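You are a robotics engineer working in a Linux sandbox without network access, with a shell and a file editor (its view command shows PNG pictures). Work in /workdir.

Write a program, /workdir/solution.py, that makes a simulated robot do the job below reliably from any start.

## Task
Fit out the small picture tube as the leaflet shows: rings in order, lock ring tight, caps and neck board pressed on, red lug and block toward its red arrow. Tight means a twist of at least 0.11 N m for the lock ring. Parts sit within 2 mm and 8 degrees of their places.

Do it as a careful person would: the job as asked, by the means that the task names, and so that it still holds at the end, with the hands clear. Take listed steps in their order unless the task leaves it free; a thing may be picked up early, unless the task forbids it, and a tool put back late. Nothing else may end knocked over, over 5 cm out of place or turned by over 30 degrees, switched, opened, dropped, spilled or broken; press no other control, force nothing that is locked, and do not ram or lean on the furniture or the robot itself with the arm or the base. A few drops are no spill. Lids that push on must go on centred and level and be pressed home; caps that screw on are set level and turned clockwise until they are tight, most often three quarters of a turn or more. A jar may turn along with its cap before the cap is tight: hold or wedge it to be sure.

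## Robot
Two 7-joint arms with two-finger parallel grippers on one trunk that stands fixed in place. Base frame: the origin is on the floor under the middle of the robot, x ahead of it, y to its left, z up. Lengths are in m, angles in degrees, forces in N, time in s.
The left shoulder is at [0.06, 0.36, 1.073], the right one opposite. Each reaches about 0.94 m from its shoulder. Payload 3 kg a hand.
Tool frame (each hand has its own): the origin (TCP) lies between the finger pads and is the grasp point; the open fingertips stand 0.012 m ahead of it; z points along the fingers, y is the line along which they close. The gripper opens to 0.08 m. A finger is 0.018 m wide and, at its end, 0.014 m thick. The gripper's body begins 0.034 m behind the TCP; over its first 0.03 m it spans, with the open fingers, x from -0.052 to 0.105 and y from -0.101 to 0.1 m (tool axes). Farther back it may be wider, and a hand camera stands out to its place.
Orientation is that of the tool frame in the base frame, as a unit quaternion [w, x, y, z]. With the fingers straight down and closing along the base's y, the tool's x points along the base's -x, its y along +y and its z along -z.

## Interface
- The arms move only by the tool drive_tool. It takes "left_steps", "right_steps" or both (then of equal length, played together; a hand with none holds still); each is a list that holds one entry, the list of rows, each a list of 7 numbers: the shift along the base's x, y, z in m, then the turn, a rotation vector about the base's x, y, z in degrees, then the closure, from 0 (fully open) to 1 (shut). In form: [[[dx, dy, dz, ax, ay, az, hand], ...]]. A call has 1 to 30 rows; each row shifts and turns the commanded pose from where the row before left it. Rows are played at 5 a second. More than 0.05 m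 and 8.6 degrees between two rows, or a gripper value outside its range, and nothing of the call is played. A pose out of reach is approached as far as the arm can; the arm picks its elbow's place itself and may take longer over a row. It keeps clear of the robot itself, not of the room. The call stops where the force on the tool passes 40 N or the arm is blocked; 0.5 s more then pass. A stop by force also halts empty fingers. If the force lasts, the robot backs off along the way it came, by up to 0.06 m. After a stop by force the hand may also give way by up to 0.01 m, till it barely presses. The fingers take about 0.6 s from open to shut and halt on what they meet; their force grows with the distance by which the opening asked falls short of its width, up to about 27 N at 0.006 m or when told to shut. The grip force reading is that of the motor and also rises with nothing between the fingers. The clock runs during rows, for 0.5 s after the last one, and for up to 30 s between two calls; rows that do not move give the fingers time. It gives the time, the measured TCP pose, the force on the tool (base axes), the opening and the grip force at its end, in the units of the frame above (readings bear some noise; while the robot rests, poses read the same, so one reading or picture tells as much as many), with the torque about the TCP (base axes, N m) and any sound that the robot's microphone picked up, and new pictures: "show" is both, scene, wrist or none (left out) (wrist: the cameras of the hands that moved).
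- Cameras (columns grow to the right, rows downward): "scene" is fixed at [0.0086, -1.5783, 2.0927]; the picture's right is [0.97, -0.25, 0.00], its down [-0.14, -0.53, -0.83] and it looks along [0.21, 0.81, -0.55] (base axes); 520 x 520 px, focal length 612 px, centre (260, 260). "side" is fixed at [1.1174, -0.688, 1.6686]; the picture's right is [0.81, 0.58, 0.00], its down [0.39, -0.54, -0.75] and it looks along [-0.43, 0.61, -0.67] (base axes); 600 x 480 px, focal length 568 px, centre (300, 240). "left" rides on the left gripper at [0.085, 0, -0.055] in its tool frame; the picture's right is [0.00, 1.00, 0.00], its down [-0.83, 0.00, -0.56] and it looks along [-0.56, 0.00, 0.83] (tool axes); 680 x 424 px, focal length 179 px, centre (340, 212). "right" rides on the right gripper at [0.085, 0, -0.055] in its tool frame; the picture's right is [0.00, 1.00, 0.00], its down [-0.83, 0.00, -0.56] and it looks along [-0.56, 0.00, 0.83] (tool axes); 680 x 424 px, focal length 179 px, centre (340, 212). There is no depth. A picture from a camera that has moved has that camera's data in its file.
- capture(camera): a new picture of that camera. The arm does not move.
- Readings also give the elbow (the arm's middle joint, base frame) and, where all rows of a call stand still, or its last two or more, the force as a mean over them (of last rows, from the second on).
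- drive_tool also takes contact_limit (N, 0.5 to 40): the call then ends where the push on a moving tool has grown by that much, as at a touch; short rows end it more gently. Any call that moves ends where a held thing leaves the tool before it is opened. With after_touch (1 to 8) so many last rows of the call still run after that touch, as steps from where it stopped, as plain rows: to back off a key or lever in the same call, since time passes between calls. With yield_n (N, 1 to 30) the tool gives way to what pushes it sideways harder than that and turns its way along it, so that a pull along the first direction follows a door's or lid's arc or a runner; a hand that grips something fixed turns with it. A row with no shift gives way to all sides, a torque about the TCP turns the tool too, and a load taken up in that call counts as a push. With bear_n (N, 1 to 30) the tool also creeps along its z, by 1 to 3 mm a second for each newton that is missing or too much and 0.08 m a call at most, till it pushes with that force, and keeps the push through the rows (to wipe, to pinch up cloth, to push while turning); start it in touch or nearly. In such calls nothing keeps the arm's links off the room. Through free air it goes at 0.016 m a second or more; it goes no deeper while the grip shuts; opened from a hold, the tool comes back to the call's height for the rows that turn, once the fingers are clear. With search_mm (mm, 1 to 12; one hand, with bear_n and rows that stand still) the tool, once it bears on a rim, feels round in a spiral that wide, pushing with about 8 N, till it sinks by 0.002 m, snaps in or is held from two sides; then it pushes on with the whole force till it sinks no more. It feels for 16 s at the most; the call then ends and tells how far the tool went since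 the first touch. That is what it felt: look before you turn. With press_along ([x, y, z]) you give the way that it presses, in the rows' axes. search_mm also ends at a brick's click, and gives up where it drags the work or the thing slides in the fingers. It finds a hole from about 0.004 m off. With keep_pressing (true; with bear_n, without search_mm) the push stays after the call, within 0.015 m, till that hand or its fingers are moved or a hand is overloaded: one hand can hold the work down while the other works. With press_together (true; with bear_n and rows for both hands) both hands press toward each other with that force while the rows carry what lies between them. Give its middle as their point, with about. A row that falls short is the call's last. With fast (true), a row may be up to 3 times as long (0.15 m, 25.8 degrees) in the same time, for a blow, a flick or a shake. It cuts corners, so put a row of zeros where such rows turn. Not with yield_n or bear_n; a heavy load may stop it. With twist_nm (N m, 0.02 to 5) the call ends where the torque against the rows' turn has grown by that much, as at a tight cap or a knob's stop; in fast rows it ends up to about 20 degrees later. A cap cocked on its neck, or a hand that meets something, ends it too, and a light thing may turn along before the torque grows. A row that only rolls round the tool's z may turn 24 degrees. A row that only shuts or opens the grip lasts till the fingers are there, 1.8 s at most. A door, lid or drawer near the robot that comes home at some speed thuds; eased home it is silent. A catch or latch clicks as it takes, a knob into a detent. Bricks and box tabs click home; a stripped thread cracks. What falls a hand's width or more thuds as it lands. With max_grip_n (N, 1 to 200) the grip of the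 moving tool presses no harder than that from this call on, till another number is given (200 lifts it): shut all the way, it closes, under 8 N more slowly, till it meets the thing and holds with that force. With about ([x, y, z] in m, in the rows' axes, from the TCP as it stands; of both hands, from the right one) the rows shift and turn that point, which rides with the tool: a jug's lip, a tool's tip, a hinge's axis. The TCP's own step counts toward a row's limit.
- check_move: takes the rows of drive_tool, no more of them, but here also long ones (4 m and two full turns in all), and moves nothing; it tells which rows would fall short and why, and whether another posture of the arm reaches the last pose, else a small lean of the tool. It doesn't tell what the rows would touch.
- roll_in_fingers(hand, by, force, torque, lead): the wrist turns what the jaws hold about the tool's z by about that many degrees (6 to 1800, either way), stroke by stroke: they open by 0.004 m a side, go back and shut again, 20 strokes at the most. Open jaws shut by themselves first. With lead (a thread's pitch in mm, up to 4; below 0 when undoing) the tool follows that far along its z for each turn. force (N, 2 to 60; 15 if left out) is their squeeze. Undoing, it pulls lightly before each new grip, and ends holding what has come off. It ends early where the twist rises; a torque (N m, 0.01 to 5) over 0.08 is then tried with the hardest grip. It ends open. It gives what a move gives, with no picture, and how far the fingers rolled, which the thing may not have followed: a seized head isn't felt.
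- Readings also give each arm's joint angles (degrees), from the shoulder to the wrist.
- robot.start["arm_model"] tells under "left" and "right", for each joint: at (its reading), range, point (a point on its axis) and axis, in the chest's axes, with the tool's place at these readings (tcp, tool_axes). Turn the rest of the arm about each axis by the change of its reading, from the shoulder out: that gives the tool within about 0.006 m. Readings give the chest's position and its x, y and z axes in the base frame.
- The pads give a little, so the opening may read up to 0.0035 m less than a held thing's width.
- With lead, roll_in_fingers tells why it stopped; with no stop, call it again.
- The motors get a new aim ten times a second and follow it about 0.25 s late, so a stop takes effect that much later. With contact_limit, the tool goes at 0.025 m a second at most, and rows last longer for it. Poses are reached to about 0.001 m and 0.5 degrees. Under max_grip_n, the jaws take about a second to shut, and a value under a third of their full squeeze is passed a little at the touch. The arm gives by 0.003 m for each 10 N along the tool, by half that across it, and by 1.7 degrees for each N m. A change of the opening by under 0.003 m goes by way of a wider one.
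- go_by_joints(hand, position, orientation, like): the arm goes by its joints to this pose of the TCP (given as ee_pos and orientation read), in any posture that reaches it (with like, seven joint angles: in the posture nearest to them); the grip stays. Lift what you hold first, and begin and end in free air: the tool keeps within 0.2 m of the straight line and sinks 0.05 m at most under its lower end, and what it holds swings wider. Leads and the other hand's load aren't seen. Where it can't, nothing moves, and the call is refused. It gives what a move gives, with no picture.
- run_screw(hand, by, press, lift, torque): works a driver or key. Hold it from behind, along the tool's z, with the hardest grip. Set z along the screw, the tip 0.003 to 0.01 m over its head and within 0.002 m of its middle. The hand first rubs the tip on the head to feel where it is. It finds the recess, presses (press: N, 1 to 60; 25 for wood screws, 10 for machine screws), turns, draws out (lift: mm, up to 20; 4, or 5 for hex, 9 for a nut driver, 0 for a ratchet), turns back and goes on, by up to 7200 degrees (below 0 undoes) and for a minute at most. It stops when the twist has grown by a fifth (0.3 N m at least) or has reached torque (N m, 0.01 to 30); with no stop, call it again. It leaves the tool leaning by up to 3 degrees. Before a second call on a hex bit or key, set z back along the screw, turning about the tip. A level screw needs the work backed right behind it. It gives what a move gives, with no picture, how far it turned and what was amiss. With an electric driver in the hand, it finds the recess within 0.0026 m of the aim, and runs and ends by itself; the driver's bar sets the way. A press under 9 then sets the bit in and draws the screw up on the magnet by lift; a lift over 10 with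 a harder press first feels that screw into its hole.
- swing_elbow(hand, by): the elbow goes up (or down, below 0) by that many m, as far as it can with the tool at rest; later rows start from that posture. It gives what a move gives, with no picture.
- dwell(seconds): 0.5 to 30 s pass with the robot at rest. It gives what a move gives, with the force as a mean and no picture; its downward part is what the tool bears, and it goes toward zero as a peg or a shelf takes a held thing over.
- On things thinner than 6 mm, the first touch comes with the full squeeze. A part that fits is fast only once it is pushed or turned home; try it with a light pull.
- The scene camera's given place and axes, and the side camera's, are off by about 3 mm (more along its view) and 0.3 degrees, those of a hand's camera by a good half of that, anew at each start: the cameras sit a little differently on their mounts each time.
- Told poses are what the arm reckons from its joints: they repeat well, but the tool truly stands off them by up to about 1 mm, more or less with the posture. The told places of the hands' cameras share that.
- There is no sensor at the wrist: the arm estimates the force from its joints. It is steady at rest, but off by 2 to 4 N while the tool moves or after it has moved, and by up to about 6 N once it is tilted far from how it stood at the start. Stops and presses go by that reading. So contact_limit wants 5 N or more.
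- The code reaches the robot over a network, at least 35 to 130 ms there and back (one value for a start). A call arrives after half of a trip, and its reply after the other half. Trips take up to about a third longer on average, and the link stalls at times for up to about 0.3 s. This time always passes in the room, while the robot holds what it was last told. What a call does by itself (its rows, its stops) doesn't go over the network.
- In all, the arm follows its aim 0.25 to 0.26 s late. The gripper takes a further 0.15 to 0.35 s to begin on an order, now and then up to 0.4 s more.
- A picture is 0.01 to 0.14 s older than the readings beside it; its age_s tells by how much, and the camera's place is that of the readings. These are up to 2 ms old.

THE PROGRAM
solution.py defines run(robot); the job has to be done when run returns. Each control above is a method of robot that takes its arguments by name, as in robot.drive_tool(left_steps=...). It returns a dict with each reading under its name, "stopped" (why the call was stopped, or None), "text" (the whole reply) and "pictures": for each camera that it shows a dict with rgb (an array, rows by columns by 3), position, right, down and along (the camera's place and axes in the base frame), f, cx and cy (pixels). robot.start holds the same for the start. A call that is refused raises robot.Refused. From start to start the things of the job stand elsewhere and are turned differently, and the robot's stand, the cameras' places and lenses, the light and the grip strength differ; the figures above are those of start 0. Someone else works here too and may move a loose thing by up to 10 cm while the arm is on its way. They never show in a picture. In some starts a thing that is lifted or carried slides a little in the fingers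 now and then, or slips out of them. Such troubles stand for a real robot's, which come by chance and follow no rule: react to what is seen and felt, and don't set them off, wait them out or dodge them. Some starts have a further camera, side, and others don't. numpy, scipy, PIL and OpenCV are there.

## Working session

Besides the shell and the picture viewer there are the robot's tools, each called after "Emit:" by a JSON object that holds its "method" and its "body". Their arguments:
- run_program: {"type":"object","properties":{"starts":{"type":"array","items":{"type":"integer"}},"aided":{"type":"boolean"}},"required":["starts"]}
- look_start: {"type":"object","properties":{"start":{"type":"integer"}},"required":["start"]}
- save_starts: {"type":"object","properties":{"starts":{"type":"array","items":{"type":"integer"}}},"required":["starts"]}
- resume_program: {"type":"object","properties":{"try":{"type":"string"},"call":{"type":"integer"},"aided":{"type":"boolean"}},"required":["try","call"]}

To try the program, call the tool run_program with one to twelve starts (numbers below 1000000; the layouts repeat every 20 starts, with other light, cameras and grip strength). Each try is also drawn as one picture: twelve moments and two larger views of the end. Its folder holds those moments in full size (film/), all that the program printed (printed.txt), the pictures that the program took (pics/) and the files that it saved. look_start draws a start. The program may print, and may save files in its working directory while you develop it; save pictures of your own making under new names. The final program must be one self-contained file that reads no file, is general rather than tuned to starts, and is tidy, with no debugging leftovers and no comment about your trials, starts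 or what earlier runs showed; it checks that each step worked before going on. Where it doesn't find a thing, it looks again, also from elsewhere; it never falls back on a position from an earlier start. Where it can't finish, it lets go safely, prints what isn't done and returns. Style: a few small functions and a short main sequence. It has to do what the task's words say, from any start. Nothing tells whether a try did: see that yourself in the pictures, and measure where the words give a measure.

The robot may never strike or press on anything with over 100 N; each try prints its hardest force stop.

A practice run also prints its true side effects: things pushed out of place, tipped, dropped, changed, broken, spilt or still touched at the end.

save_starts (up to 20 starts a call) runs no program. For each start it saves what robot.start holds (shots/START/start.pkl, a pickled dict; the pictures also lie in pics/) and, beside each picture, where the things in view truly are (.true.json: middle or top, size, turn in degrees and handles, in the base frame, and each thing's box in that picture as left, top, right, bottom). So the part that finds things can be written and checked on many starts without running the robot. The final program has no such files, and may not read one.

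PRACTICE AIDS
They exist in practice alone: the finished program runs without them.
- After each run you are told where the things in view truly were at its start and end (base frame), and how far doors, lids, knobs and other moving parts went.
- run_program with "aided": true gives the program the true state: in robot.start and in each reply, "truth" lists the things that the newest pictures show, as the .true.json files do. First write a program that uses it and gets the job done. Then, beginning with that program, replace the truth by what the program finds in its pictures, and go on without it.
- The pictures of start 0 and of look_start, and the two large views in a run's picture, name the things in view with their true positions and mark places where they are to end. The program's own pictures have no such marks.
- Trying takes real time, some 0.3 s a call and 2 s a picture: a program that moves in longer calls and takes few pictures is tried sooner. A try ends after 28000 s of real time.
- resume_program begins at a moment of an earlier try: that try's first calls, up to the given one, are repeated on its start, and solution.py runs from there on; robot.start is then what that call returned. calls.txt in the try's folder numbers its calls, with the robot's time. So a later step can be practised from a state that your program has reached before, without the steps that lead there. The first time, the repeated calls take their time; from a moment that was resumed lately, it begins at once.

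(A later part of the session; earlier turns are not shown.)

```bash
cd /workdir; ls; wc -l src/*.py; cat mk.sh; ls tries 2>/dev/null | tail -5
```

```text
__pycache__
dev
mk.sh
pics
runs
shots
solution.py
src
start0
tmp
  100 src/a_head.py
   94 src/b_see.py
  129 src/c_models.py
  219 src/d_hand.py
  113 src/e_plan.py
  275 src/f_job.py
  308 src/g_steps.py
   34 src/h_main.py
 1272 total
#!/bin/bash
# mk.sh dev [extra.py] : development build;  mk.sh : final build
cd /workdir
if [ -z "$1" ]; then cat src/*.py | grep -v '#dbg' > solution.py
else shift; cat src/*.py dev/debug.py "$@" > solution.py; fi
python3 -m py_compile solution.py && wc -l solution.py
```

```bash
cd /workdir; cat src/a_head.py src/b_see.py src/c_models.py
```

```text
"""Fits out the small picture tube: coil, caps, yoke, rings, lock ring and neck board.

A part's pose is (x, y, z, yaw, pitch), with z at its underside. The tool's pose has the
same form; at a pitch below 0 the camera leads and looks down past the fingers.
"""
import itertools
from functools import partial
from types import SimpleNamespace

import cv2
import numpy as np
from scipy.spatial.transform import Rotation

TABLE, BOARD = 0.900, 0.908
NECK_TOP, SLEEVE_TOP, COLLAR_TOP = 1.162, 1.117, 1.080
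PIN_TOP, COIL_SEAT, CAP_SEAT, YOKE_SEAT = 0.980, 0.960, 0.968, 1.022
RING_REST, PEG_TOP, RING_THICKNESS = 0.918, 0.922, 0.003
LOCK_REST, LOCK_GRIP, LUG_TOP, LUG_RADIUS = 1.110, 1.1135, 1.033, 0.055
POSTS = np.array([(x, y, 0) for x in (-0.119, 0.119) for y in (-0.095, 0.095)])
RING_ORDER = ["purple", "purple", "grey", "green", "green", "grey", "blue", "blue"]


class Trouble(Exception):
    """A step did not work out."""


# ---------------------------------------------------------------- geometry

def wrap(angle, period=360):
    return (angle + period / 2) % period - period / 2


def heading(vector):
    return np.degrees(np.arctan2(vector[..., 1], vector[..., 0]))


def unit(vectors):
    return vectors / np.linalg.norm(vectors, axis=-1, keepdims=True)


def turned(pose):
    """Rotation matrices of poses."""
    yaw, pitch = np.radians(pose[..., 3]), np.radians(pose[..., 4])
    c, s, cp, sp = np.cos(yaw), np.sin(yaw), np.cos(pitch), np.sin(pitch)
    rows = [[c * cp, -s, -c * sp], [s * cp, c, -s * sp], [sp, 0 * c, cp]]
    return np.moveaxis(np.array(rows), (0, 1), (-2, -1))


def placed(points, pose):
    """Points of a part in the base frame."""
    pose = np.asarray(pose, float)
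    return np.atleast_2d(points) @ np.swapaxes(turned(pose), -1, -2) + pose[..., None, :3]


def on_tool(points, pose):
    """Points of the tool frame in the base frame."""
    return placed(np.multiply(points, (-1, 1, -1)), pose)


def circle(radius, z, n=24, x=0, y=0):
    a = np.linspace(0, 2 * np.pi, n, endpoint=False)
    return np.c_[x + radius * np.cos(a), y + radius * np.sin(a), np.full(n, z)]


def frame(half_x, half_y, z, n=7, share=0.7):
    """Points along the four sides of a rectangle, short of its corners."""
    t = np.linspace(-share, share, n)
    return np.array([(u * half_x, v * half_y, z) for s in (-1, 1) for a in t for u, v in ((a, s), (s, a))])


def lattice(*axes):
    return np.stack(np.meshgrid(*axes, indexing="ij"), -1).reshape(-1, len(axes))


def moved(pose, shift=(0, 0, 0), up=0.0, yaw=0.0):
    return pose + np.array([shift[0], shift[1], shift[2] + up, yaw, 0])


def level(pose):
    return pose * (1, 1, 1, 1, 0)


def backed(poses, distance, up=0.0):
    """Poses shifted along their yaw, which takes a tool away from its camera's side."""
    return moved(poses, up=up) + distance * turned(level(poses))[..., 0] @ np.eye(3, 5)


def combined(parts, hold):
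    """Tool poses that hold level parts at the given poses; hold is the tool's pose in the part's frame."""
    parts = np.asarray(parts, float)
    return np.concatenate([placed(hold[:3], parts)[..., 0, :], parts[..., 3:] + hold[3:]], -1)


def all_round(pose, step=15):
    return np.array([moved(pose, yaw=yaw) for yaw in np.arange(0, 360, step)])


def seen_from(part, tool):
    """The hold that the tool has on the part."""
    return np.r_[(tool - part)[:3] @ turned(part), (tool - part)[3:]]


# ---------------------------------------------------------------- seeing

HUES = {  # log(red / green), log(blue / green); then their spreads
    "purple": ((0.35, 0.45), (0.17, 0.22)), "blue": ((-0.28, 0.42), (0.22, 0.22)),
    "green": ((-0.42, -0.40), (0.24, 0.22)), "orange": ((0.62, -0.78), (0.20, 0.28)),
    "red": ((0.85, -0.12), (0.28, 0.18)),
}


def ramp(value, low, high):
    return np.clip((value - low) / (high - low), 0, 1)


def colour_maps(rgb):
    """How well each pixel matches each colour. Shades of grey are told by their surroundings."""
    def tone(image):
        red, green, blue = np.log(image + 7.0).transpose(2, 0, 1)
        return np.dstack([red - green, blue - green]), (red + green + blue) / 3
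    (hue, light), (hue_around, light_around) = tone(rgb), tone(cv2.medianBlur(np.uint8(rgb), 51))
    maps = {name: np.exp(-0.5 * (((hue - mean) / spread) ** 2).sum(2)) for name, (mean, spread) in HUES.items()}
    pale = np.exp(-0.5 * (((hue - hue_around - (-0.13, 0.24)) / (0.11, 0.12)) ** 2).sum(2))
    maps["grey"] = pale * ramp(light - light_around, -0.8, -0.4)
    maps["white"] = ramp(light - light_around, 0.1, 0.45)
    maps["black"] = ramp(light - light_around, -0.3, -0.9)
    coolness = hue[..., 1] - hue[..., 0]
    maps["dark"] = ramp(light - np.median(light[:260, 150:530]), 0, -0.5)
    maps["cool"] = ramp(coolness - np.percentile(coolness[:260, 150:530], 30), 0.05, 0.3)
    return {name: np.float32(image) for name, image in maps.items()}


class View:
    """A picture of a hand camera that can be read at points in space, except behind the hand's own parts."""

    def __init__(self, picture, place, own_parts=()):
        self.place = place
        self.axes = np.array([picture[k] for k in ("right", "down", "along")])
        self.f, self.centre = picture["f"], np.array([picture["cx"], picture["cy"]]) - 0.5
        self.rgb = cv2.GaussianBlur(np.float32(picture["rgb"]), (0, 0), 0.7)
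        self.maps = colour_maps(self.rgb)
        for corners in own_parts:
            outline = cv2.convexHull(np.int32(self.pixels(corners)))
            cv2.fillConvexPoly(self.rgb, outline, [np.nan] * 3)
            for image in self.maps.values():
                cv2.fillConvexPoly(image, outline, 0)

    def pixels(self, points):
        local = np.float32((points - self.place) @ self.axes.T)
        return np.float32(self.centre + self.f * local[..., :2] / np.maximum(local[..., 2:], 1e-3))

    def read(self, image, points):
        return cv2.remap(image, self.pixels(points), None, cv2.INTER_LINEAR, borderMode=cv2.BORDER_REPLICATE)

    def on_plane(self, point, height):
        """Where the line of sight through the point is at that height."""
        return self.place + (point - self.place) * (height - self.place[2]) / (point[2] - self.place[2])


def colour_score(views, cues):
    """How well a part matches at poses; a cue is a colour, points that have it and points that lack it."""
    def share(colour, points, poses):
        return np.mean([view.read(view.maps[colour], placed(points, poses)).mean(1) for view in views], 0)
    return lambda poses: np.exp(np.mean([np.log(np.maximum(share(colour, has, poses) - share(colour, lacks, poses), 0.02))
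                                         for colour, has, lacks in cues], 0))


def contrast(view, inner, outer):
    a, b = view.read(view.rgb, inner), view.read(view.rgb, outer)
    return np.nan_to_num(np.tanh(2 * np.linalg.norm(a - b, axis=2) / (a + b + 50).mean(2))).mean(1)


def edge_score(views, edges):
    """How much contrast there is across the (inner, outer) point pairs of a part at poses."""
    inner, outer = (np.vstack(side) for side in zip(*edges))
    return lambda poses: np.mean([contrast(view, placed(inner, poses), placed(outer, poses)) for view in views], 0)


def search(score, pose, span, step):
    """The best pose within span of the given one, and its score."""
    span, step = np.array(span, float), np.array(step, float)
    for _ in range(6):
        grid = pose + lattice(*[d * np.arange(-round(s / d), round(s / d) + 1) for s, d in zip(span, step)])
        scores = np.concatenate([score(part) for part in np.array_split(grid, len(grid) // 4000 + 1)])
        pose, span, step = grid[scores.argmax()], step * (span > 0), step / 2
    return pose, scores.max()


def rim(radius, z, width=0.0007, **where):
    return circle(radius - width, z, **where), circle(radius + width, z, **where)


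def border(half_x, half_y, z, width=0.0015, **how):
    return frame(half_x - width, half_y - width, z, **how), frame(half_x + width, half_y + width, z, **how)


def spot(x, y, z, radius=0.002):
    return circle(radius, z, 4, x, y)


RINGS = ("purple", "green", "blue", "grey", "black")
BAND = np.vstack([circle(0.0165, 0.003, 12), circle(0.0190, 0.003, 12)])
WIRE = frame(0.118, 0.094, 0.004, 4)
EYELETS = np.vstack([circle(0.0065, 0.007, 4, x, y) for x, y, _ in POSTS])
AROUND_TUBE = frame(0.155, 0.131, 0, 2)
ARROW = [("red", spot(0, -0.066, 0.086, 0.003), spot(0, -0.066, 0.086, 0.02))]
LUG = [("red", spot(0, -0.055, 0.010), lattice((-0.014, 0.014), [-0.055], [0.010]))]
LOOKS = {  # cues, height at rest, grid step, span of yaw, step of yaw, least score
    "tube": ([("dark", frame(0.098, 0.074, 0.062, 2), AROUND_TUBE), ("cool", frame(0.126, 0.102, 0.028, 3), AROUND_TUBE),
              ("white", circle(0.004, 0.262, 4), circle(0.025, 0.262, 6))], TABLE, 0.008, 90, 12, 0.55),
    "coil": ([("black", WIRE, frame(0.106, 0.082, 0.004, 2)), ("black", WIRE, frame(0.130, 0.106, 0.004, 2)),
              ("white", EYELETS, frame(0.106, 0.082, 0.004, 2))], BOARD, 0.005, 90, 4, 0.35),
    "yoke": ([("orange", circle(0.041, 0.010), circle(0.060, 0, 12)),
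              ("white", circle(0.012, 0.093, 8), circle(0.062, 0, 12))], BOARD, 0.005, 0, 1, 0.25),
    "board": ([("green", frame(0.024, 0.024, 0.016, 3, 1), frame(0.036, 0.036, 0.016, 3)),
               ("green", frame(0.024, 0.024, 0.016, 3, 1), lattice((-0.01, 0, 0.01), [0], [0.029])),
               ("red", spot(0, -0.021, 0.022), spot(0, 0.021, 0.016))], BOARD, 0.005, 180, 15, 0.32),
    "cap": ([("orange", circle(0.0035, 0.008, 8), circle(0.019, 0.008, 12))], TABLE, 0.004, 0, 1, 0.3),
    **{colour: ([(colour, BAND, circle(0.007, 0.003, 8)), (colour, BAND, circle(0.027, 0.003, 12))],
                RING_REST, 0.003, 0, 1, 0.45) for colour in RINGS},
}
GIRTH = {"tube": 0.11, "coil": 0, "yoke": 0.055, "board": 0.035, "cap": 0.022}


def spot_part(view, kind, near, radius, known):
    """The pose of a part within radius of near that is none of the known ones, or None."""
    cues, height, step, yaw_span, yaw_step, least = LOOKS[kind]
    match, height = colour_score([view], cues), near[2] if len(near) > 2 else height
    taken = [(view.on_plane(part.pose[:3], height), GIRTH.get(part.kind, 0.02)) for part in known
             if kind != "coil" and (kind in RINGS or part.kind not in RINGS)]

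    def score(poses):
        free = [np.linalg.norm(poses[:, :3] - place, axis=1) > girth for place, girth in taken]
        return match(poses) * np.all(free, axis=0)
    pose, best = search(score, np.array([*near[:2], height, 0, 0]),
                        (radius, radius, 0, yaw_span, 0), (step, step, 1, yaw_step, 1))
    debug_fit("spot", kind, pose, best)  #dbg
    return pose if best > least else None


def funnel(grown):
    """The outline of the tube's funnel, a superellipse."""
    ring = circle(1, 0, 40)
    size = (abs(ring[:, 0] / 0.1112) ** 4.32 + abs(ring[:, 1] / 0.0872) ** 4.32) ** (-1 / 4.32)
    return ring * (size + grown)[:, None] + (0, 0, 0.05)


NECK_TOP_CUES, NECK_RIM = [("white", circle(0.005, 0.262, 8), circle(0.0105, 0.255, 12))], [rim(0.0076, 0.261)]
YOKE_RIM_CUES = [("orange", circle(0.041, 0.132), circle(0.054, 0.122)), ("white", circle(0.0478, 0.125, 36), circle(0.054, 0.122))]
YOKE_RIM = [rim(0.0462, 0.126, n=48)]
EDGES = {
    "tube": [*NECK_RIM, (funnel(-0.0015), funnel(0.0015)), border(0.137, 0.113, 0.026)],
    "coil": [rim(radius, 0.0075, n=12, x=x, y=y) for x, y, _ in POSTS for radius in (0.004, 0.009)],
    "yoke": [rim(0.0462, 0.004), rim(0.0278, 0.048), rim(0.0105, 0.096)],
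    "board": [border(0.028, 0.028, 0.016, 0.0008), border(0.015, 0.006, 0.029, 0.0008, n=3)],
    **{colour: [rim(0.021, 0.003), rim(0.0145, 0.003)] for colour in RINGS},
    "black": [rim(0.0207, 0.011), rim(0.0130, 0.004)],
}
TABS = np.array([(x, y, 0.003) for x in (-0.027, -0.024, 0.024, 0.027) for y in (-0.001, 0.001)])


def cap_score(views):
    """How well a cap's outline matches at poses; at a pitch of 90 it lies, with its mouth along the yaw."""
    def score(poses):
        middle, axis, total = poses[:, None, :3] + (0, 0, 0.0083), turned(poses)[:, None, :, 2], 0
        for view in views:
            ray = poses[0, :3] - view.place
            outward = Rotation.align_vectors([ray], [(0, 0, 1)])[0].apply(circle(1, 0, 20))
            along = (axis * outward).sum(2, keepdims=True)
            across = outward - along * axis
            edge = middle + 0.0078 * (np.tanh(6 * along) * axis + unit(across))
            for reach in (0.0008, 0.002):
                inner, outer = (view.read(view.maps["orange"], edge + side * reach * outward) for side in (-1, 1))
                total = total + (np.sqrt(inner) - np.sqrt(outer)).mean(1)
        return total / len(views) / 2
    return score


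def best_yaw(views, cues, pose, span=180, step=3):
    return search(colour_score(views, cues), pose, (0, 0, 0, span, 0), (1, 1, 1, step, 1))


def shade(view, pose, point, beside):
    """How bright a point of a part is, against one beside it."""
    here, there = (view.read(view.rgb, placed(spot(*place, 0.0012), pose)[None])[..., 0].mean() for place in (point, beside))
    return here / there


def fit_stray(views, colour, rough):
    """The pose of a ring that may lie at any height and lean, from views all round it, and how well they bear it out."""
    top = 0.011 if colour == "black" else 0.003
    band = BAND + (0, 0, top - 0.003)
    match = colour_score(views, [(colour, band, circle(0.007, top, 8)), (colour, band, circle(0.027, top, 12))])
    pose, _ = search(match, level(rough), (0.02, 0.02, 0.024, 0, 0), (0.004, 0.004, 0.004, 1, 1))
    outline = edge_score(views, [rim(0.021, top), rim(0.0145, top)])
    pose, score = search(lambda poses: outline(poses) + match(poses) / 2, pose * (1, 1, 1, 0, 0),
                         (0.002, 0.002, 0.004, 90, 48), (0.002, 0.002, 0.002, 20, 8))
    debug_fit("stray", colour, pose, score)  #dbg
    return (level(pose) if abs(pose[4]) < 8 else pose), score


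def refine(views, kind, rough):
    """The exact pose of a part that the first view showed at about rough, and how well the last view bears it out."""
    fits = []
    for height in {TABLE, BOARD, RING_REST if kind in RINGS else PEG_TOP if kind == "cap" else BOARD}:
        start = np.array([*views[0].on_plane(rough[:3], height), *rough[3:]])
        if kind == "cap":
            fits += [search(cap_score(views), start * (1, 1, 1, 0, 0) + (0, 0, 0, 0, pitch),
                            (0.004, 0.004, 0, pitch, 0), (0.002, 0.002, 1, 15, 1)) for pitch in (0, 90)]
        else:
            fits.append(search(edge_score(views, EDGES[kind]), start,
                               (0.005, 0.005, 0, {"coil": 2, "board": 8}.get(kind, 0), 0), (0.001, 0.001, 1, 1, 1)))
    debug_fits(fits)  #dbg
    pose, _ = max(fits, key=lambda fit: fit[1])
    last = cap_score(views[-1:]) if kind == "cap" else edge_score(views[-1:], EDGES[kind])
    pose, score = search(last, pose, (0.001, 0.001, 0, 0, 0), (0.0005, 0.0005, 1, 1, 1))
    if kind == "yoke":
        pose, _ = best_yaw(views, LUG, pose)
    if kind == "cap" and not pose[4]:
        log("top", shade(views[-1], pose, (0, 0, 0.017), (0.0055, 0, 0.017)))  #dbg
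        pose[4] = 180 * (shade(views[-1], pose, (0, 0, 0.017), (0.0055, 0, 0.017)) < 0.6)
    debug_fit("fine", kind, pose, score)  #dbg
    return pose, score
```

```bash
cd /workdir; cat src/d_hand.py src/e_plan.py
```

```text
# ---------------------------------------------------------------- the hands

DOWN = Rotation.from_euler("y", 180, degrees=True)
CAMERA, CAMERA_DOWN = (0.085, 0, -0.055), (-0.83, 0, -0.56)
HAND_BODY = np.vstack([  # balls: x, y, z, radius
    lattice((-0.012, 0.012), np.linspace(-0.09, 0.09, 9), (-0.045, -0.07, -0.095), [0.011]),
    lattice([-0.042], (-0.008, 0.008), (-0.053, -0.08), [0.011]),
    lattice((0.075, 0.105), (-0.015, 0.015), (-0.053, -0.075), [0.012]),
    lattice([0], [0], np.linspace(-0.26, -0.11, 6), [0.05]),
    lattice([-0.045], (-0.045, 0.045), [-0.135], [0.03])])


def hand_balls(gap):
    """Balls that fill the hand, in the tool frame, with the fingers gap apart."""
    profile = ((0.003, 0.009), (0.011, 0.009), (0.003, -0.006), (0.015, -0.008), (0.024, -0.028))
    fingers = [(x, side * (gap / 2 + y), z, 0.003) for x in (-0.006, 0.006) for side in (-1, 1) for y, z in profile]
    return np.vstack([fingers, HAND_BODY])


def in_view(gap):
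    """Corners of the two fingers and of the palm, which hide a part of the hand's pictures."""
    y = gap / 2
    finger = np.vstack([lattice((-0.009, 0.009), (y, y + 0.016), (-0.005, 0.012)),
                        lattice((-0.008, 0.012), (y + 0.006, y + 0.031), [-0.035])])
    return [finger, finger * (1, -1, 1), lattice((-0.02, 0.02), (-0.11, 0.11), (-0.0346, -0.06))]


def between(start, end, stride=0.04, turn=7.5):
    """Poses from just after start to end, no further apart than one row may go."""
    change = end - start
    count = int(max(np.linalg.norm(change[:3]) / stride, np.linalg.norm(change[3:]) / turn)) + 1
    return np.linspace(start, end, count + 1)[1:]


def rotation_at(pose):
    return Rotation.from_matrix(turned(pose)) * DOWN


class Hand:
    """One arm with its gripper and its camera."""

    def __init__(self, robot, name):
        self.robot, self.name, self.side = robot, name, 1 if name == "left" else -1
        self.shoulder = robot.start["chest position"] + np.array([0.06, 0.36 * self.side, 0])
        self.reply, self.closure = robot.start, 0.0
        self.aim, self.aim_rotation = self.pose, self.rotation
        self.camera = self.calibrate(robot.start["pictures"][name])

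    def read(self, what):
        return np.array(self.reply[f"{self.name}_{what}"])

    @property
    def rotation(self):
        return Rotation.from_quat(np.roll(self.read("orientation"), -1))

    @property
    def pose(self):
        yaw, dip, _ = (self.rotation * DOWN).as_euler("ZYX", degrees=True)
        return self.unwound(np.array([*self.read("ee_pos"), yaw, -dip]))

    def at(self, points):
        return self.read("ee_pos") + self.rotation.apply(points)

    def calibrate(self, picture):
        """Where the camera sits on the tool, going by where it shows the rims of the finger pads."""
        view = View(picture, self.at(CAMERA))
        y = self.read("finger_gap") / 2 + 0.0091
        seam = np.vstack([lattice([0.009], [y], np.linspace(-0.0023, 0.0107, 8)),
                          lattice(np.linspace(-0.007, 0.007, 8), [y], [-0.0043])])
        pad, finger = (self.at(np.vstack([side, side * (1, -1, 1)])) for side in (seam - (0, 0.0006, 0), seam + (0, 0.0006, 0)))
        grey = view.rgb.mean(2)
        shift, _ = search(lambda d: (view.read(grey, finger - d[:, None]) - view.read(grey, pad - d[:, None])).mean(1),
                          np.zeros(3), [0.007] * 3, [0.0008] * 3)
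        return CAMERA + self.rotation.inv().apply(shift)

    def call(self, control, **arguments):
        try:
            self.reply = getattr(self.robot, control)(**arguments)
        except self.robot.Refused as refusal:
            raise Trouble(f"the robot refused: {refusal}")
        debug_reply(self, control, arguments)  #dbg

    def look(self):
        self.call("dwell", seconds=0.5)
        reply = self.robot.capture(camera=self.name)
        debug_look(self, reply)  #dbg
        return View(reply["pictures"][self.name], self.at(self.camera), map(self.at, in_view(self.read("finger_gap"))))

    def force(self):
        self.call("dwell", seconds=2)
        return self.read("ft_force")

    def forearm(self, poses, slope=0.6):
        """Points in the wrist and the forearm at poses. The forearm slopes down from the elbow and bulges to the right."""
        along = -turned(poses)[..., 2]
        flange = poses[..., :3] - 0.207 * along
        forward = unit(unit(flange - self.shoulder) - (0, 0, slope))
        right = unit(np.cross(along, forward))
        wrist = flange - 0.088 * np.cross(right, along)
        return np.stack([wrist, wrist + 0.075 * right, wrist + 0.06 * right - 0.1 * forward, wrist - 0.2 * forward], -2)

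    def stretch(self, poses):
        return np.linalg.norm(self.forearm(poses, 0)[..., 0, :] - self.shoulder, axis=-1)

    def roll(self, poses):
        """How far the last joint is from the middle of its range at poses."""
        return wrap(poses[..., 3] - heading(poses[..., :3] - self.shoulder) + 47 * self.side)

    def unwound(self, pose):
        yaw = heading(pose[:3] - self.shoulder) - 47 * self.side + self.roll(pose)
        return np.array([*pose[:3], yaw, pose[4]])

    def strain(self, poses):
        """A cost of poses that passes 1 at the ends of the arm's range."""
        stretch = self.stretch(poses)
        excess = [(stretch - 0.64) / 0.08, (stretch - 0.69) / 0.012, (0.38 - stretch) / 0.08, (abs(self.roll(poses)) - 115) / 30]
        return (np.maximum(excess, 0) ** 4).sum(0) + 0.1 * stretch

    def in_reach(self, poses):
        """The poses, drawn toward the shoulder as far as need be."""
        inward = (self.shoulder - poses[:, :3]) @ np.eye(3, 5) * (1, 1, 0, 0, 0)
        for _ in range(5):
            poses = poses + 1.3 * inward * np.maximum(self.stretch(poses) - 0.705, 0)[:, None]
        return poses

    def drive(self, poses, **options):
        """Plays the poses as rows, and tells whether the hand was stopped."""
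        for first in range(0, len(poses), 30):
            chunk = np.array([self.aim, *poses[first:first + 30]])
            rotations = Rotation.concatenate([self.aim_rotation, rotation_at(chunk[1:])])
            turns = (rotations[1:] * rotations[:-1].inv()).as_rotvec(degrees=True)
            rows = np.c_[np.diff(chunk[:, :3], axis=0), turns, np.full(len(turns), self.closure)]
            self.call("drive_tool", **{self.name + "_steps": [rows.tolist()]}, **options)
            stopped, text = self.reply["stopped"], self.reply["text"]
            self.aim, self.aim_rotation = self.unwound(chunk[-1]), rotations[-1]
            short = "out of reach" in text and np.any(abs(self.pose - self.aim) > (0.003, 0.003, 0.003, 3, 3))
            if stopped or short or "bear_n" in options:
                self.aim, self.aim_rotation = self.pose, self.rotation
            for happened, what in ((stopped and "left the tool" in stopped, "it slipped out of the fingers"),
                                   ("leant on" in text, "the arm touched something"), (short, "a pose was out of reach")):
                if happened:
                    raise Trouble(what)
            if stopped:
                return True
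        return False

    def go(self, *poses):
        """Moves through the poses in free air."""
        corners = [self.aim, *map(self.unwound, poses)]
        if self.drive(self.in_reach(np.vstack([between(*leg) for leg in zip(corners, corners[1:])]))):
            raise Trouble("the hand met something")

    def settle(self, pose):
        """Moves to the pose and takes out what is left of the error."""
        self.go(pose)
        goal = self.aim
        for _ in range(2):
            error = (goal - self.pose)[:3]
            if np.linalg.norm(error) > 0.0005:
                self.aim = moved(goal, -0.8 * error)
                self.drive([goal])

    def feel(self, pose, limit=6, stride=0.005):
        """Moves slowly to the pose, and tells whether it touched something first."""
        return self.drive(between(self.aim, self.unwound(pose), stride, 3), contact_limit=limit)

    def untwist(self):
        """Brings the shoulder's joints back toward their middles if they have wound up against each other."""
        joints = self.read("joint angles")
        if abs(joints[[0, 2]]).max() > 95:
            pose = self.in_reach(moved(self.aim, up=0.05)[None])[0]
            self.go(pose)
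            self.call("go_by_joints", hand=self.name, position=pose[:3].tolist(), like=[0, 0, 0, *joints[3:].tolist()],
                      orientation=np.roll(rotation_at(pose).as_quat(), 1).tolist())
            self.aim, self.aim_rotation = self.pose, self.rotation

    def travel(self, pose, hanging=0.0):
        """Moves up, across above the tube's neck, and down; a load hangs that far below the tool."""
        def high(end):
            balls = hand_balls(0)
            drop = end[2] - (on_tool(balls[:, :3], end)[:, 2] - balls[:, 3]).min()
            return np.array([*end[:2], max(end[2], NECK_TOP + 0.025 + max(drop, hanging)), *end[3:]])
        self.go(high(self.aim))
        self.untwist()
        self.go(high(pose))
        self.untwist()
        self.go(pose)

    def grip(self, gap, force=200):
        """Sets the fingers gap apart; 0 shuts them."""
        self.closure = 1 - gap / 0.08
        self.drive([self.aim] * 2, max_grip_n=force)

    def holds(self):
        """Shuts the fingers, and tells whether there is something between them."""
        self.grip(0)
        return self.read("finger_gap") > 0.002

    def press(self, force):
        """Feels for the hole under the held part, pushes the part down it, and tells whether it snapped in."""
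        self.drive([self.aim] * 10, bear_n=force, search_mm=4, press_along=[0, 0, -1])
        return "snap" in self.reply["text"]

    def lower(self, height, slack=0.004):
        """Lowers the tool to the height, feeling for the way wherever the held part catches; tells whether it got there."""
        for _ in range(3):
            if self.pose[2] > height + slack:
                self.feel(np.r_[self.aim[:2], height, self.aim[3:]], 7)
            if self.pose[2] > height + slack:
                self.press(8)
        return self.pose[2] <= height + slack

    def park(self):
        place = self.shoulder + (0.3, 0.15 * self.side, 0.18)
        if np.linalg.norm(self.aim[:3] - place) > 0.06:
            yaw = heading(place - self.shoulder) - 47 * self.side + np.clip(self.roll(self.aim), -100, 100)
            self.travel(np.array([*place, yaw, 0]))


# ---------------------------------------------------------------- planning

SOLIDS = {  # upright blocks: x, y, half length, half width, corner radius, height
    "tube": [(0, 0, 0.137, 0.113, 0, 0.030), (0, 0, 0.08, 0.056, 0.03, 0.068), (0, 0, 0.05, 0.03, 0.04, 0.088),
             (0, 0, 0, 0, 0.06, 0.110), (0, 0, 0, 0, 0.035, 0.135), (0, 0, 0, 0, 0.011, 0.262),
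             *[(x, y, 0, 0, 0.008, 0.080) for x, y, _ in POSTS]],
    "coil": [block for s in (-1, 1) for block in ((0.119 * s, 0, 0.006, 0.012, 0, 0.026),
                                                  (0.118 * s, 0, 0, 0.094, 0.004, 0.008),
                                                  (0, 0.094 * s, 0.118, 0, 0.004, 0.008))],
    "yoke": [(0, 0, 0, 0, 0.05, 0.025), (0, 0, 0, 0, 0.03, 0.058), (0, 0, 0, 0, 0.014, 0.095)],
    "board": [(0, 0, 0.028, 0.028, 0, 0.017), (0, 0, 0.015, 0.006, 0, 0.029)],
    "cap": [(0, 0, 0, 0, 0.009, 0.017)],
    "peg": [(0, 0, 0, 0, 0.013, 0.004), (0, 0, 0, 0, 0.017, 0)],
    "table": [(0, 0, 2, 2, 0, 0)],
    "leaflet": [(1 + 0.65 * z, 0, 1, 2, 0, z + 0.02) for z in np.arange(0, 0.25, 0.04)],
    "clutter": [(0, -1, 2, 1, 0, 0.2)],
}
RING_SOLID = [(0, 0, 0, 0, 0.021, 0.005)]
PEEK, FINGER_ROOM, MOST_EFFORT = 0.012, 0.012, 12


def crowding(centres, radii, things):
    """A cost of sets of balls that grows as they come near the things."""
    cost = 0
    for thing in things:
        local = np.float32((centres - thing.pose[:3]) @ turned(level(thing.pose)))
        weight = 0.03 if thing.kind in ("leaflet", "clutter") else 1
        for x, y, half_x, half_y, corner, height in SOLIDS.get(thing.kind, RING_SOLID):
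            beside = np.hypot(*(np.maximum(abs(local[..., axis] - middle) - half, 0)
                                for axis, middle, half in ((0, x, half_x), (1, y, half_y)))) - corner
            distance = np.hypot(np.maximum(beside, 0), np.maximum(local[..., 2] - height, 0)) - radii
            cost = cost + weight * (np.maximum(1 - distance / 0.01, 0) ** 3).sum(-1)
    return cost


def arm_balls(hand, poses, gap):
    """Centres and radii of balls that fill the hand and the forearm at poses."""
    balls = hand_balls(gap)
    return np.concatenate([on_tool(balls[:, :3], poses), hand.forearm(poses)], 1), np.r_[balls[:, 3], [0.075] * 4]


def effort(job, hand, poses, gap, without=None):
    """A cost of coming down to poses: 1 or less is easy. After trouble, chance is added, so that other ways get tried."""
    descent = [poses, backed(poses, PEEK, 0.035), *(hand.in_reach(moved(poses, up=up)) for up in (0.08, 0.16))]
    crowd = np.max([crowding(*arm_balls(hand, stage, gap), job.things(without)) for stage in descent], 0)
    return hand.strain(poses) + crowd + 0.5 * job.troubles * job.chance.random(len(poses))


def hold_at(height, pitch, yaw=0, inset=(0, 0, 0), x=0):
    """The hold that has the part's point (x, 0, height) at inset in the tool frame."""
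    pose = np.array([0, 0, 0, yaw, pitch], float)
    return moved(pose, np.array([x, 0, height]) - on_tool(inset, pose)[0])


ALL_ROUND, HALF_TURN = range(0, 360, 15), (0, 180)
PAST_TABS = [side + turn for side in HALF_TURN for turn in range(-45, 50, 15)]
TIPS = (-0.002, 0, 0.008)
GRIPS = {  # holds with a cost each, turns of the part that change nothing, width between the fingers
    "coil": ([(0, hold_at(0.022, 10, x=-0.119)), (1, hold_at(0.022, 0, x=-0.119))], HALF_TURN, 0.024),
    "cap": ([(abs(pitch + 30) / 200, hold_at(0.012, pitch, inset=TIPS)) for pitch in (-44, -37, -30, -15, 0, 15, 26)], ALL_ROUND, 0.016),
    "cap to tip": ([(0, hold_at(0.009, -45, 180, TIPS)), (0.5, hold_at(0.009, 20, 0, TIPS))], [0], 0.016),
    "cap to turn": ([(0, hold_at(0.009, pitch, yaw, TIPS)) for pitch in (-40, -20, 0, 20) for yaw in HALF_TURN], [0], 0.016),
    "stray ring": ([(0, hold_at(-0.002, 0, inset=(0, 0, 0.012))), (1, hold_at(-0.002, -35, inset=(-0.009, 0, 0.012)))],
                   PAST_TABS, 0.042),
    "yoke": ([(0, hold_at(0.080, -45, yaw)) for yaw in ALL_ROUND], [0], 0.028),
    "board": ([(abs(pitch) / 100, hold_at(0.032, pitch, yaw)) for yaw in (90, 270) for pitch in (-20, 0, 20)], [0], 0.030),
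    **{colour: ([(0, hold_at(0.0015, -40, inset=TIPS))], PAST_TABS, 0.042) for colour in RINGS},
    "black": ([(0, hold_at(0.008, -45, inset=(-0.004, 0, 0.008)))], ALL_ROUND, 0.043),
}


def stance(part, turn):
    """The pose that holds on the part refer to; only those on a ring lean with it."""
    lean = part.pose[4] * np.cos(np.radians(turn)) if part.kind in RINGS else 0
    return np.array([*part.pose[:3], part.pose[3] + turn, lean])


def plan(job, part, targets, grip=None):
    """The easiest way to carry a part to one of the target poses."""
    holds, turns, width = GRIPS[grip or part.kind]
    turns = HALF_TURN if part.kind in RINGS and part.pose[4] else turns
    sources = np.array([stance(part, turn) for turn in turns])
    ways = []
    for hand, (cost, hold) in itertools.product(job.hands, holds):
        taking, putting = (effort(job, hand, combined(ends, hold), width + FINGER_ROOM, part) for ends in (sources, targets))
        ways.append(SimpleNamespace(cost=cost + taking.min() + putting.min(), part=part, hand=hand, grip=grip, hold=hold,
                                    width=width, turn=turns[taking.argmin()], target=targets[putting.argmin()]))
    return min(ways, key=lambda way: way.cost)


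def plan_tightening(job):
    """A stroke of one hand round the neck, and a stop: a pose of the other hand in the way of the yoke's lug."""
    rings = all_round(job.on_tube(LOCK_GRIP), 10)
    swings = np.repeat(np.arange(0, 310, 10), 3)
    stops = np.array([combined(moved(job.on_tube(LUG_TOP), yaw=job.lug + 62 - swing),
                               hold_at(0, pitch, inset=(-0.009, 0, 0.012), x=-0.047))
                      for swing, pitch in zip(swings, itertools.cycle((40, 50, 60)))])
    ways = []
    for hand, pitch in itertools.product(job.hands, (-45, 45)):
        hold, helper = hold_at(0, pitch, inset=(0.004 * np.sign(pitch), 0, 0.008)), job.other(hand)
        poses = combined(rings, hold)
        (centres, radii), (others, sizes) = arm_balls(hand, poses, 0.055), arm_balls(helper, stops, 0)
        apart = np.array([(np.linalg.norm(balls[:, None] - others[:, None], axis=-1) - radii[:, None] - sizes).min((1, 2))
                          for balls in centres])
        cost = (effort(job, hand, poses, 0.055)[:, None] + effort(job, helper, stops, 0) + swings / 400
                + np.maximum(3 - apart / 0.015, 0) ** 3)
        for first, steps in itertools.product(range(len(rings)), range(3, 11)):
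            total = cost[np.arange(first - steps, first + 1)].max(0) + 10 / steps
            ways.append(SimpleNamespace(cost=total.min(), hand=hand, hold=hold, target=rings[first], sweep=10 * steps,
                                        stop=stops[total.argmin()], swing=swings[total.argmin()]))
    return min(ways, key=lambda way: way.cost)
```

```bash
cd /workdir; cat src/f_job.py
```

```text
# ---------------------------------------------------------------- finding and carrying parts

class Job:
    """The hands, the part that is being carried and what is known of the things on the table."""

    def __init__(self, robot):
        self.hands = [Hand(robot, "left"), Hand(robot, "right")]
        self.tube, self.way, self.parts, self.surroundings = None, None, [], []
        self.lug, self.troubles, self.chance = 0, 0, np.random.default_rng(0)

    def loose(self, kind):
        return [part for part in self.parts if part.kind == kind and not part.fitted]

    def things(self, without=None):
        return [thing for thing in self.parts + self.surroundings if thing is not without]

    def pegs(self):
        return [thing for thing in self.surroundings if thing.kind == "peg"]

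    def other(self, hand):
        return self.hands[hand is self.hands[0]]

    def on_tube(self, height, place=(0, 0, 0)):
        return np.array([*placed(place, self.tube.pose)[0, :2], height, self.tube.pose[3], 0])

    def move_tube(self, pose):
        for part in self.parts:
            if part.fitted:
                part.pose = combined(pose, seen_from(self.tube.pose, part.pose))
        self.tube.pose = pose


def thing(kind, pose=(0, 0, 0, 0, 0)):
    return SimpleNamespace(kind=kind, pose=np.array(pose, float), fitted=False, disturbed=False)


def with_camera_at(place, yaw, pitch):
    pose = np.array([0, 0, 0, yaw, pitch], float)
    return moved(pose, place - on_tool(CAMERA, pose)[0])


def overlook(job, place, hand=None):
    """A view straight down on the place, from above everything."""
    hand = hand or min(job.hands, key=lambda hand: np.linalg.norm(hand.shoulder[:2] - place[:2]))
    job.other(hand).park()
    hand.closure = 0
    hand.travel(with_camera_at((*place[:2], 1.32), heading(place[:2] - hand.shoulder[:2]) + 180 + 20 * hand.side, -34))
    return hand.look()


def find(job, parts, near, radius):
    """Gives the parts their rough poses; what isn't near the expected place is looked for all over the table."""
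    lookouts = [(near[:2] + shift, near[:2], radius) for shift in ((-0.04, 0), (-0.12, 0.1), (-0.12, -0.1))]
    lookouts += [(place, place + (0.1, 0), 0.25) for place in lattice((0.5, 0.68), (0.15, -0.15, 0.45))]
    missing = list(parts)
    for place, middle, reach in lookouts:
        view = overlook(job, place)
        for part in list(missing):
            pose = spot_part(view, part.kind, middle, reach, [p for p in job.parts if all(p is not m for m in missing)])
            if pose is not None:
                part.pose = pose
                missing = [other for other in missing if other is not part]
        if not missing:
            return
    raise Trouble("not found: " + ", ".join(part.kind for part in missing))


def measure_tube(job):
    """Takes the tube's exact pose from right above its neck, and gives that view."""
    probe = thing("tube", job.tube.pose)
    for _ in range(3):
        view, rough = overlook(job, probe.pose), probe.pose
        pose, _ = search(colour_score([view], LOOKS["tube"][0]), rough, (0.024, 0.024, 0, 12, 0), (0.004, 0.004, 1, 4, 1))
        probe.pose, score = search(edge_score([view], EDGES["tube"]), pose, (0.006, 0.006, 0, 6, 0), (0.001, 0.001, 1, 1, 1))
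        debug_fit("tube", "tube", probe.pose, score)  #dbg
        if score < 0.2:
            probe.pose = spot_part(view, "tube", rough, 0.15, [])
            if probe.pose is None:
                break
            probe.pose[3] = rough[3] + wrap(probe.pose[3] - rough[3], 180)
        elif np.linalg.norm((probe.pose - rough)[:2]) < 0.012:
            job.move_tube(probe.pose)
            return view
    raise Trouble("the tube's pose is unclear")


def find_tube(job):
    """The red arrow tells the tube's two sides apart."""
    job.tube = thing("tube")
    job.parts = [job.tube]
    find(job, [job.tube], np.array([0.68, 0.15]), 0.3)
    view = measure_tube(job)
    job.tube.pose, score = max((best_yaw([view], ARROW, moved(job.tube.pose, yaw=turn), 0) for turn in HALF_TURN),
                               key=lambda fit: fit[1])
    log("arrow", score)  #dbg
    if score < 0.1:
        raise Trouble("the red arrow isn't to be seen")


def survey(job):
    """Finds the tube and all the parts; beyond them the hands keep away, for unknown things stand there."""
    find_tube(job)
    for kinds, side in ((RING_ORDER + ["black"] + ["cap"] * 4, -0.28), (["yoke", "coil", "board"], 0.3)):
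        job.parts += map(thing, kinds)
        find(job, job.parts[-len(kinds):], job.tube.pose[:2] + (0, side), 0.3)
    rings = np.array([part.pose for part in job.parts if part.kind in RINGS])
    right = min(rings[:, 1].min() - 0.19, *(cap.pose[1] - 0.035 for cap in job.loose("cap")))
    job.surroundings = [thing("table", (0, 0, TABLE - 0.005, 0, 0)), thing("clutter", (0, right, TABLE, 0, 0)),
                        thing("leaflet", (rings[:, 0].max() + 0.1, 0, TABLE, 0, 0)), *(thing("peg", ring) for ring in rings)]


def approach(job, hand, pose):
    """Takes the empty hand to the pose: straight if that is near and clear, else over the top."""
    change = hand.unwound(pose) - hand.aim
    crowd = crowding(*arm_balls(hand, between(hand.aim, hand.aim + change, 0.02, 5), 0.08), job.things())
    near = np.linalg.norm(change[:2]) < 0.2 and abs(change[3]) < 100
    (hand.go if near and crowd.max() < max(crowd[0], crowd[-1]) + 0.1 else hand.travel)(pose)


def look_from(job, way, places):
    """A view of the way's part from the easiest of the places."""
    hand, grasp = way.hand, grasp_pose(way)
    job.other(hand).park()
    hand.closure = 0
    poses = np.array([with_camera_at(place, grasp[3] + turn, pitch) for place in places
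                      for turn in range(-180, 180, 30) for pitch in (-18, -36)])
    sight, down = way.part.pose[:3] - on_tool(CAMERA, poses)[:, 0], on_tool(CAMERA_DOWN, poses)[:, 0] - poses[:, :3]
    hidden = (unit(sight) * down).sum(1) > 0.3
    cost = effort(job, hand, poses, 0.08) + 20 * hidden + abs(hand.roll(poses) - hand.roll(grasp)) / 200
    approach(job, hand, poses[cost.argmin()])
    return hand.look()


def grasp_pose(way):
    return combined(stance(way.part, way.turn), way.hold)


def apart(one, other):
    return np.linalg.norm((one - other)[:2])


def on_peg(ring):
    return abs(ring.pose[2] - RING_REST - 0.001) < 0.004 and not ring.pose[4]


def face_mouth(job, way):
    """Turns a lying cap's yaw toward its mouth, the darker of its two ends."""
    cap, ends = way.part, []
    for turn in HALF_TURN:
        pose = moved(level(cap.pose), yaw=turn)
        view = look_from(job, way, placed(lattice([0.1], (-0.03, 0.03), [0.17]), pose))
        ends.append(shade(view, pose, (0.0085, 0, 0.010), (0, 0, 0.016)))
    log("mouth", ends)  #dbg
    cap.pose[3] += 180 * (ends[1] < ends[0])


def inspect_ring(job, way, views):
    """Completes a ring's pose: one that may be off its peg is looked at from all round, and its tabs are found."""
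    ring = way.part
    if ring.disturbed or not on_peg(ring) or min(apart(peg.pose, ring.pose) for peg in job.pegs()) > 0.008:
        views = [look_from(job, way, [place]) for place in circle(0.06, ring.pose[2] + 0.15, 3, *ring.pose[:2])]
        ring.pose, score = fit_stray(views, ring.kind, ring.pose)
        if score < 0.5:
            return False
    if ring.kind in HUES and not ring.pose[4]:
        ring.pose, _ = best_yaw(views, [(ring.kind, TABS, TABS[:, [1, 0, 2]])], ring.pose, 90)
    return True


def examine(job, way):
    """Looks at the part from above and from just over the grasp; tells whether it lies as the way assumes."""
    hand, part, before = way.hand, way.part, way.part.pose
    height = part.pose[2] + {"coil": 0.3, "yoke": 0.25}.get(part.kind, 0.19)
    views = [look_from(job, way, circle(0.05, height, 6, *part.pose[:2]))]
    rough = spot_part(views[0], part.kind, part.pose, 0.025, [other for other in job.parts if other is not part])
    if rough is not None:
        approach(job, hand, moved(grasp_pose(way), up=0.04))
        views.append(hand.look())
        yaw = rough[3] if part.kind in ("coil", "board") else before[3]
        part.pose, score = refine(views, part.kind, np.array([*rough[:3], yaw, 0]))
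    if rough is None or not (inspect_ring(job, way, views) if part.kind in RINGS else score > (0.35 if part.kind == "cap" else 0.2)):
        find(job, [part], part.pose, 0.13)
        return False
    lying = part.kind == "cap" and part.pose[4] == 90
    round_part = part.kind in ("cap", "grey", "black") and part.pose[4] in (0, 180)
    period = 1 if round_part else 360 if part.kind in ("yoke", "board") else 180
    turn = wrap(part.pose[3] - before[3], period)
    if part.kind in RINGS:
        part.pose[4] *= np.cos(np.radians(part.pose[3] - before[3] - turn))
    part.pose[3] = before[3] + turn
    as_assumed = np.all(abs(part.pose - before) < (0.015, 0.015, 0.005 if part.kind in RINGS else 0.009, 15, 7.9))
    if lying and not as_assumed:
        face_mouth(job, way)
    return as_assumed


def take(job, choose):
    """Picks a part up, in the way that choose gives."""
    for _ in range(6):
        way = choose()
        log("way", way.part.kind, way.hand.name, "%.1f" % way.cost, grasp_pose(way), combined(way.target, way.hold))  #dbg
        if way.cost > MOST_EFFORT:
            find(job, [way.part], way.part.pose, 0.13)
            raise Trouble("no hand gets at the part safely")
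        if examine(job, way):
            break
    else:
        raise Trouble("the part doesn't stay where it was seen")
    hand, grasp = way.hand, grasp_pose(way)
    hand.closure = 1 - (way.width + FINGER_ROOM) / 0.08
    hand.settle(moved(grasp, up=0.028))
    way.part.disturbed = True
    if hand.feel(grasp) and hand.feel(grasp) and hand.pose[2] > grasp[2] + 0.005:
        raise Trouble("the fingers came down on something")
    hand.grip(0, force=6 if way.grip == "stray ring" else 200)
    job.way = way
    log("took", hand.pose - hand.unwound(grasp), hand.read("finger_gap"))  #dbg
    check_grip(way)
    hand.drive(between(hand.aim, moved(hand.aim, up=0.025), 0.01))
    return way


def check_grip(way):
    if not -0.006 < way.hand.read("finger_gap") - way.width < 0.003:
        raise Trouble("the part isn't in the fingers as it should be")


def carry(way, pose):
    """Takes the held part over the top, till the tool is at the pose."""
    way.hand.travel(pose, way.hold[2] + 0.012)
    check_grip(way)


def release(job, fitted=True):
    """Opens the fingers round the carried part, which stays at its target, and lifts them off it."""
    way, job.way = job.way, None
    way.hand.grip(way.width + FINGER_ROOM)
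    way.part.pose, way.part.fitted = way.target, fitted
    way.hand.go(moved(way.hand.aim, up=0.025))


def set_down(job, pose):
    """Sets the carried part down loose, with the tool at the pose."""
    way = job.way
    if apart(way.hand.aim, pose) > 0.04 or abs(wrap(way.hand.aim[3] - pose[3])) > 20:
        carry(way, moved(pose, up=0.025))
    way.hand.settle(moved(pose, up=0.025))
    if way.hand.feel(pose):
        way.hand.feel(pose)
    release(job, fitted=False)


def let_go(job):
    """Sets a part that is still in the fingers back where it came from, and frees both hands."""
    way = job.way
    if way and way.hand.holds():
        way.target = way.part.pose
        set_down(job, grasp_pose(way))
    job.way = None
    for hand in job.hands:
        hand.grip(min(hand.read("finger_gap") + FINGER_ROOM, 0.08))
        hand.park()


def start_afresh(job):
    """Frees the hands, and sees where the tube is and where a part that has left the fingers lies."""
    way = job.way
    lost_at = way.hand.pose if way and not way.hand.holds() else None
    let_go(job)
    if job.surroundings:
        measure_tube(job)
    if lost_at is not None:
        find(job, [way.part], lost_at, 0.15)
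```

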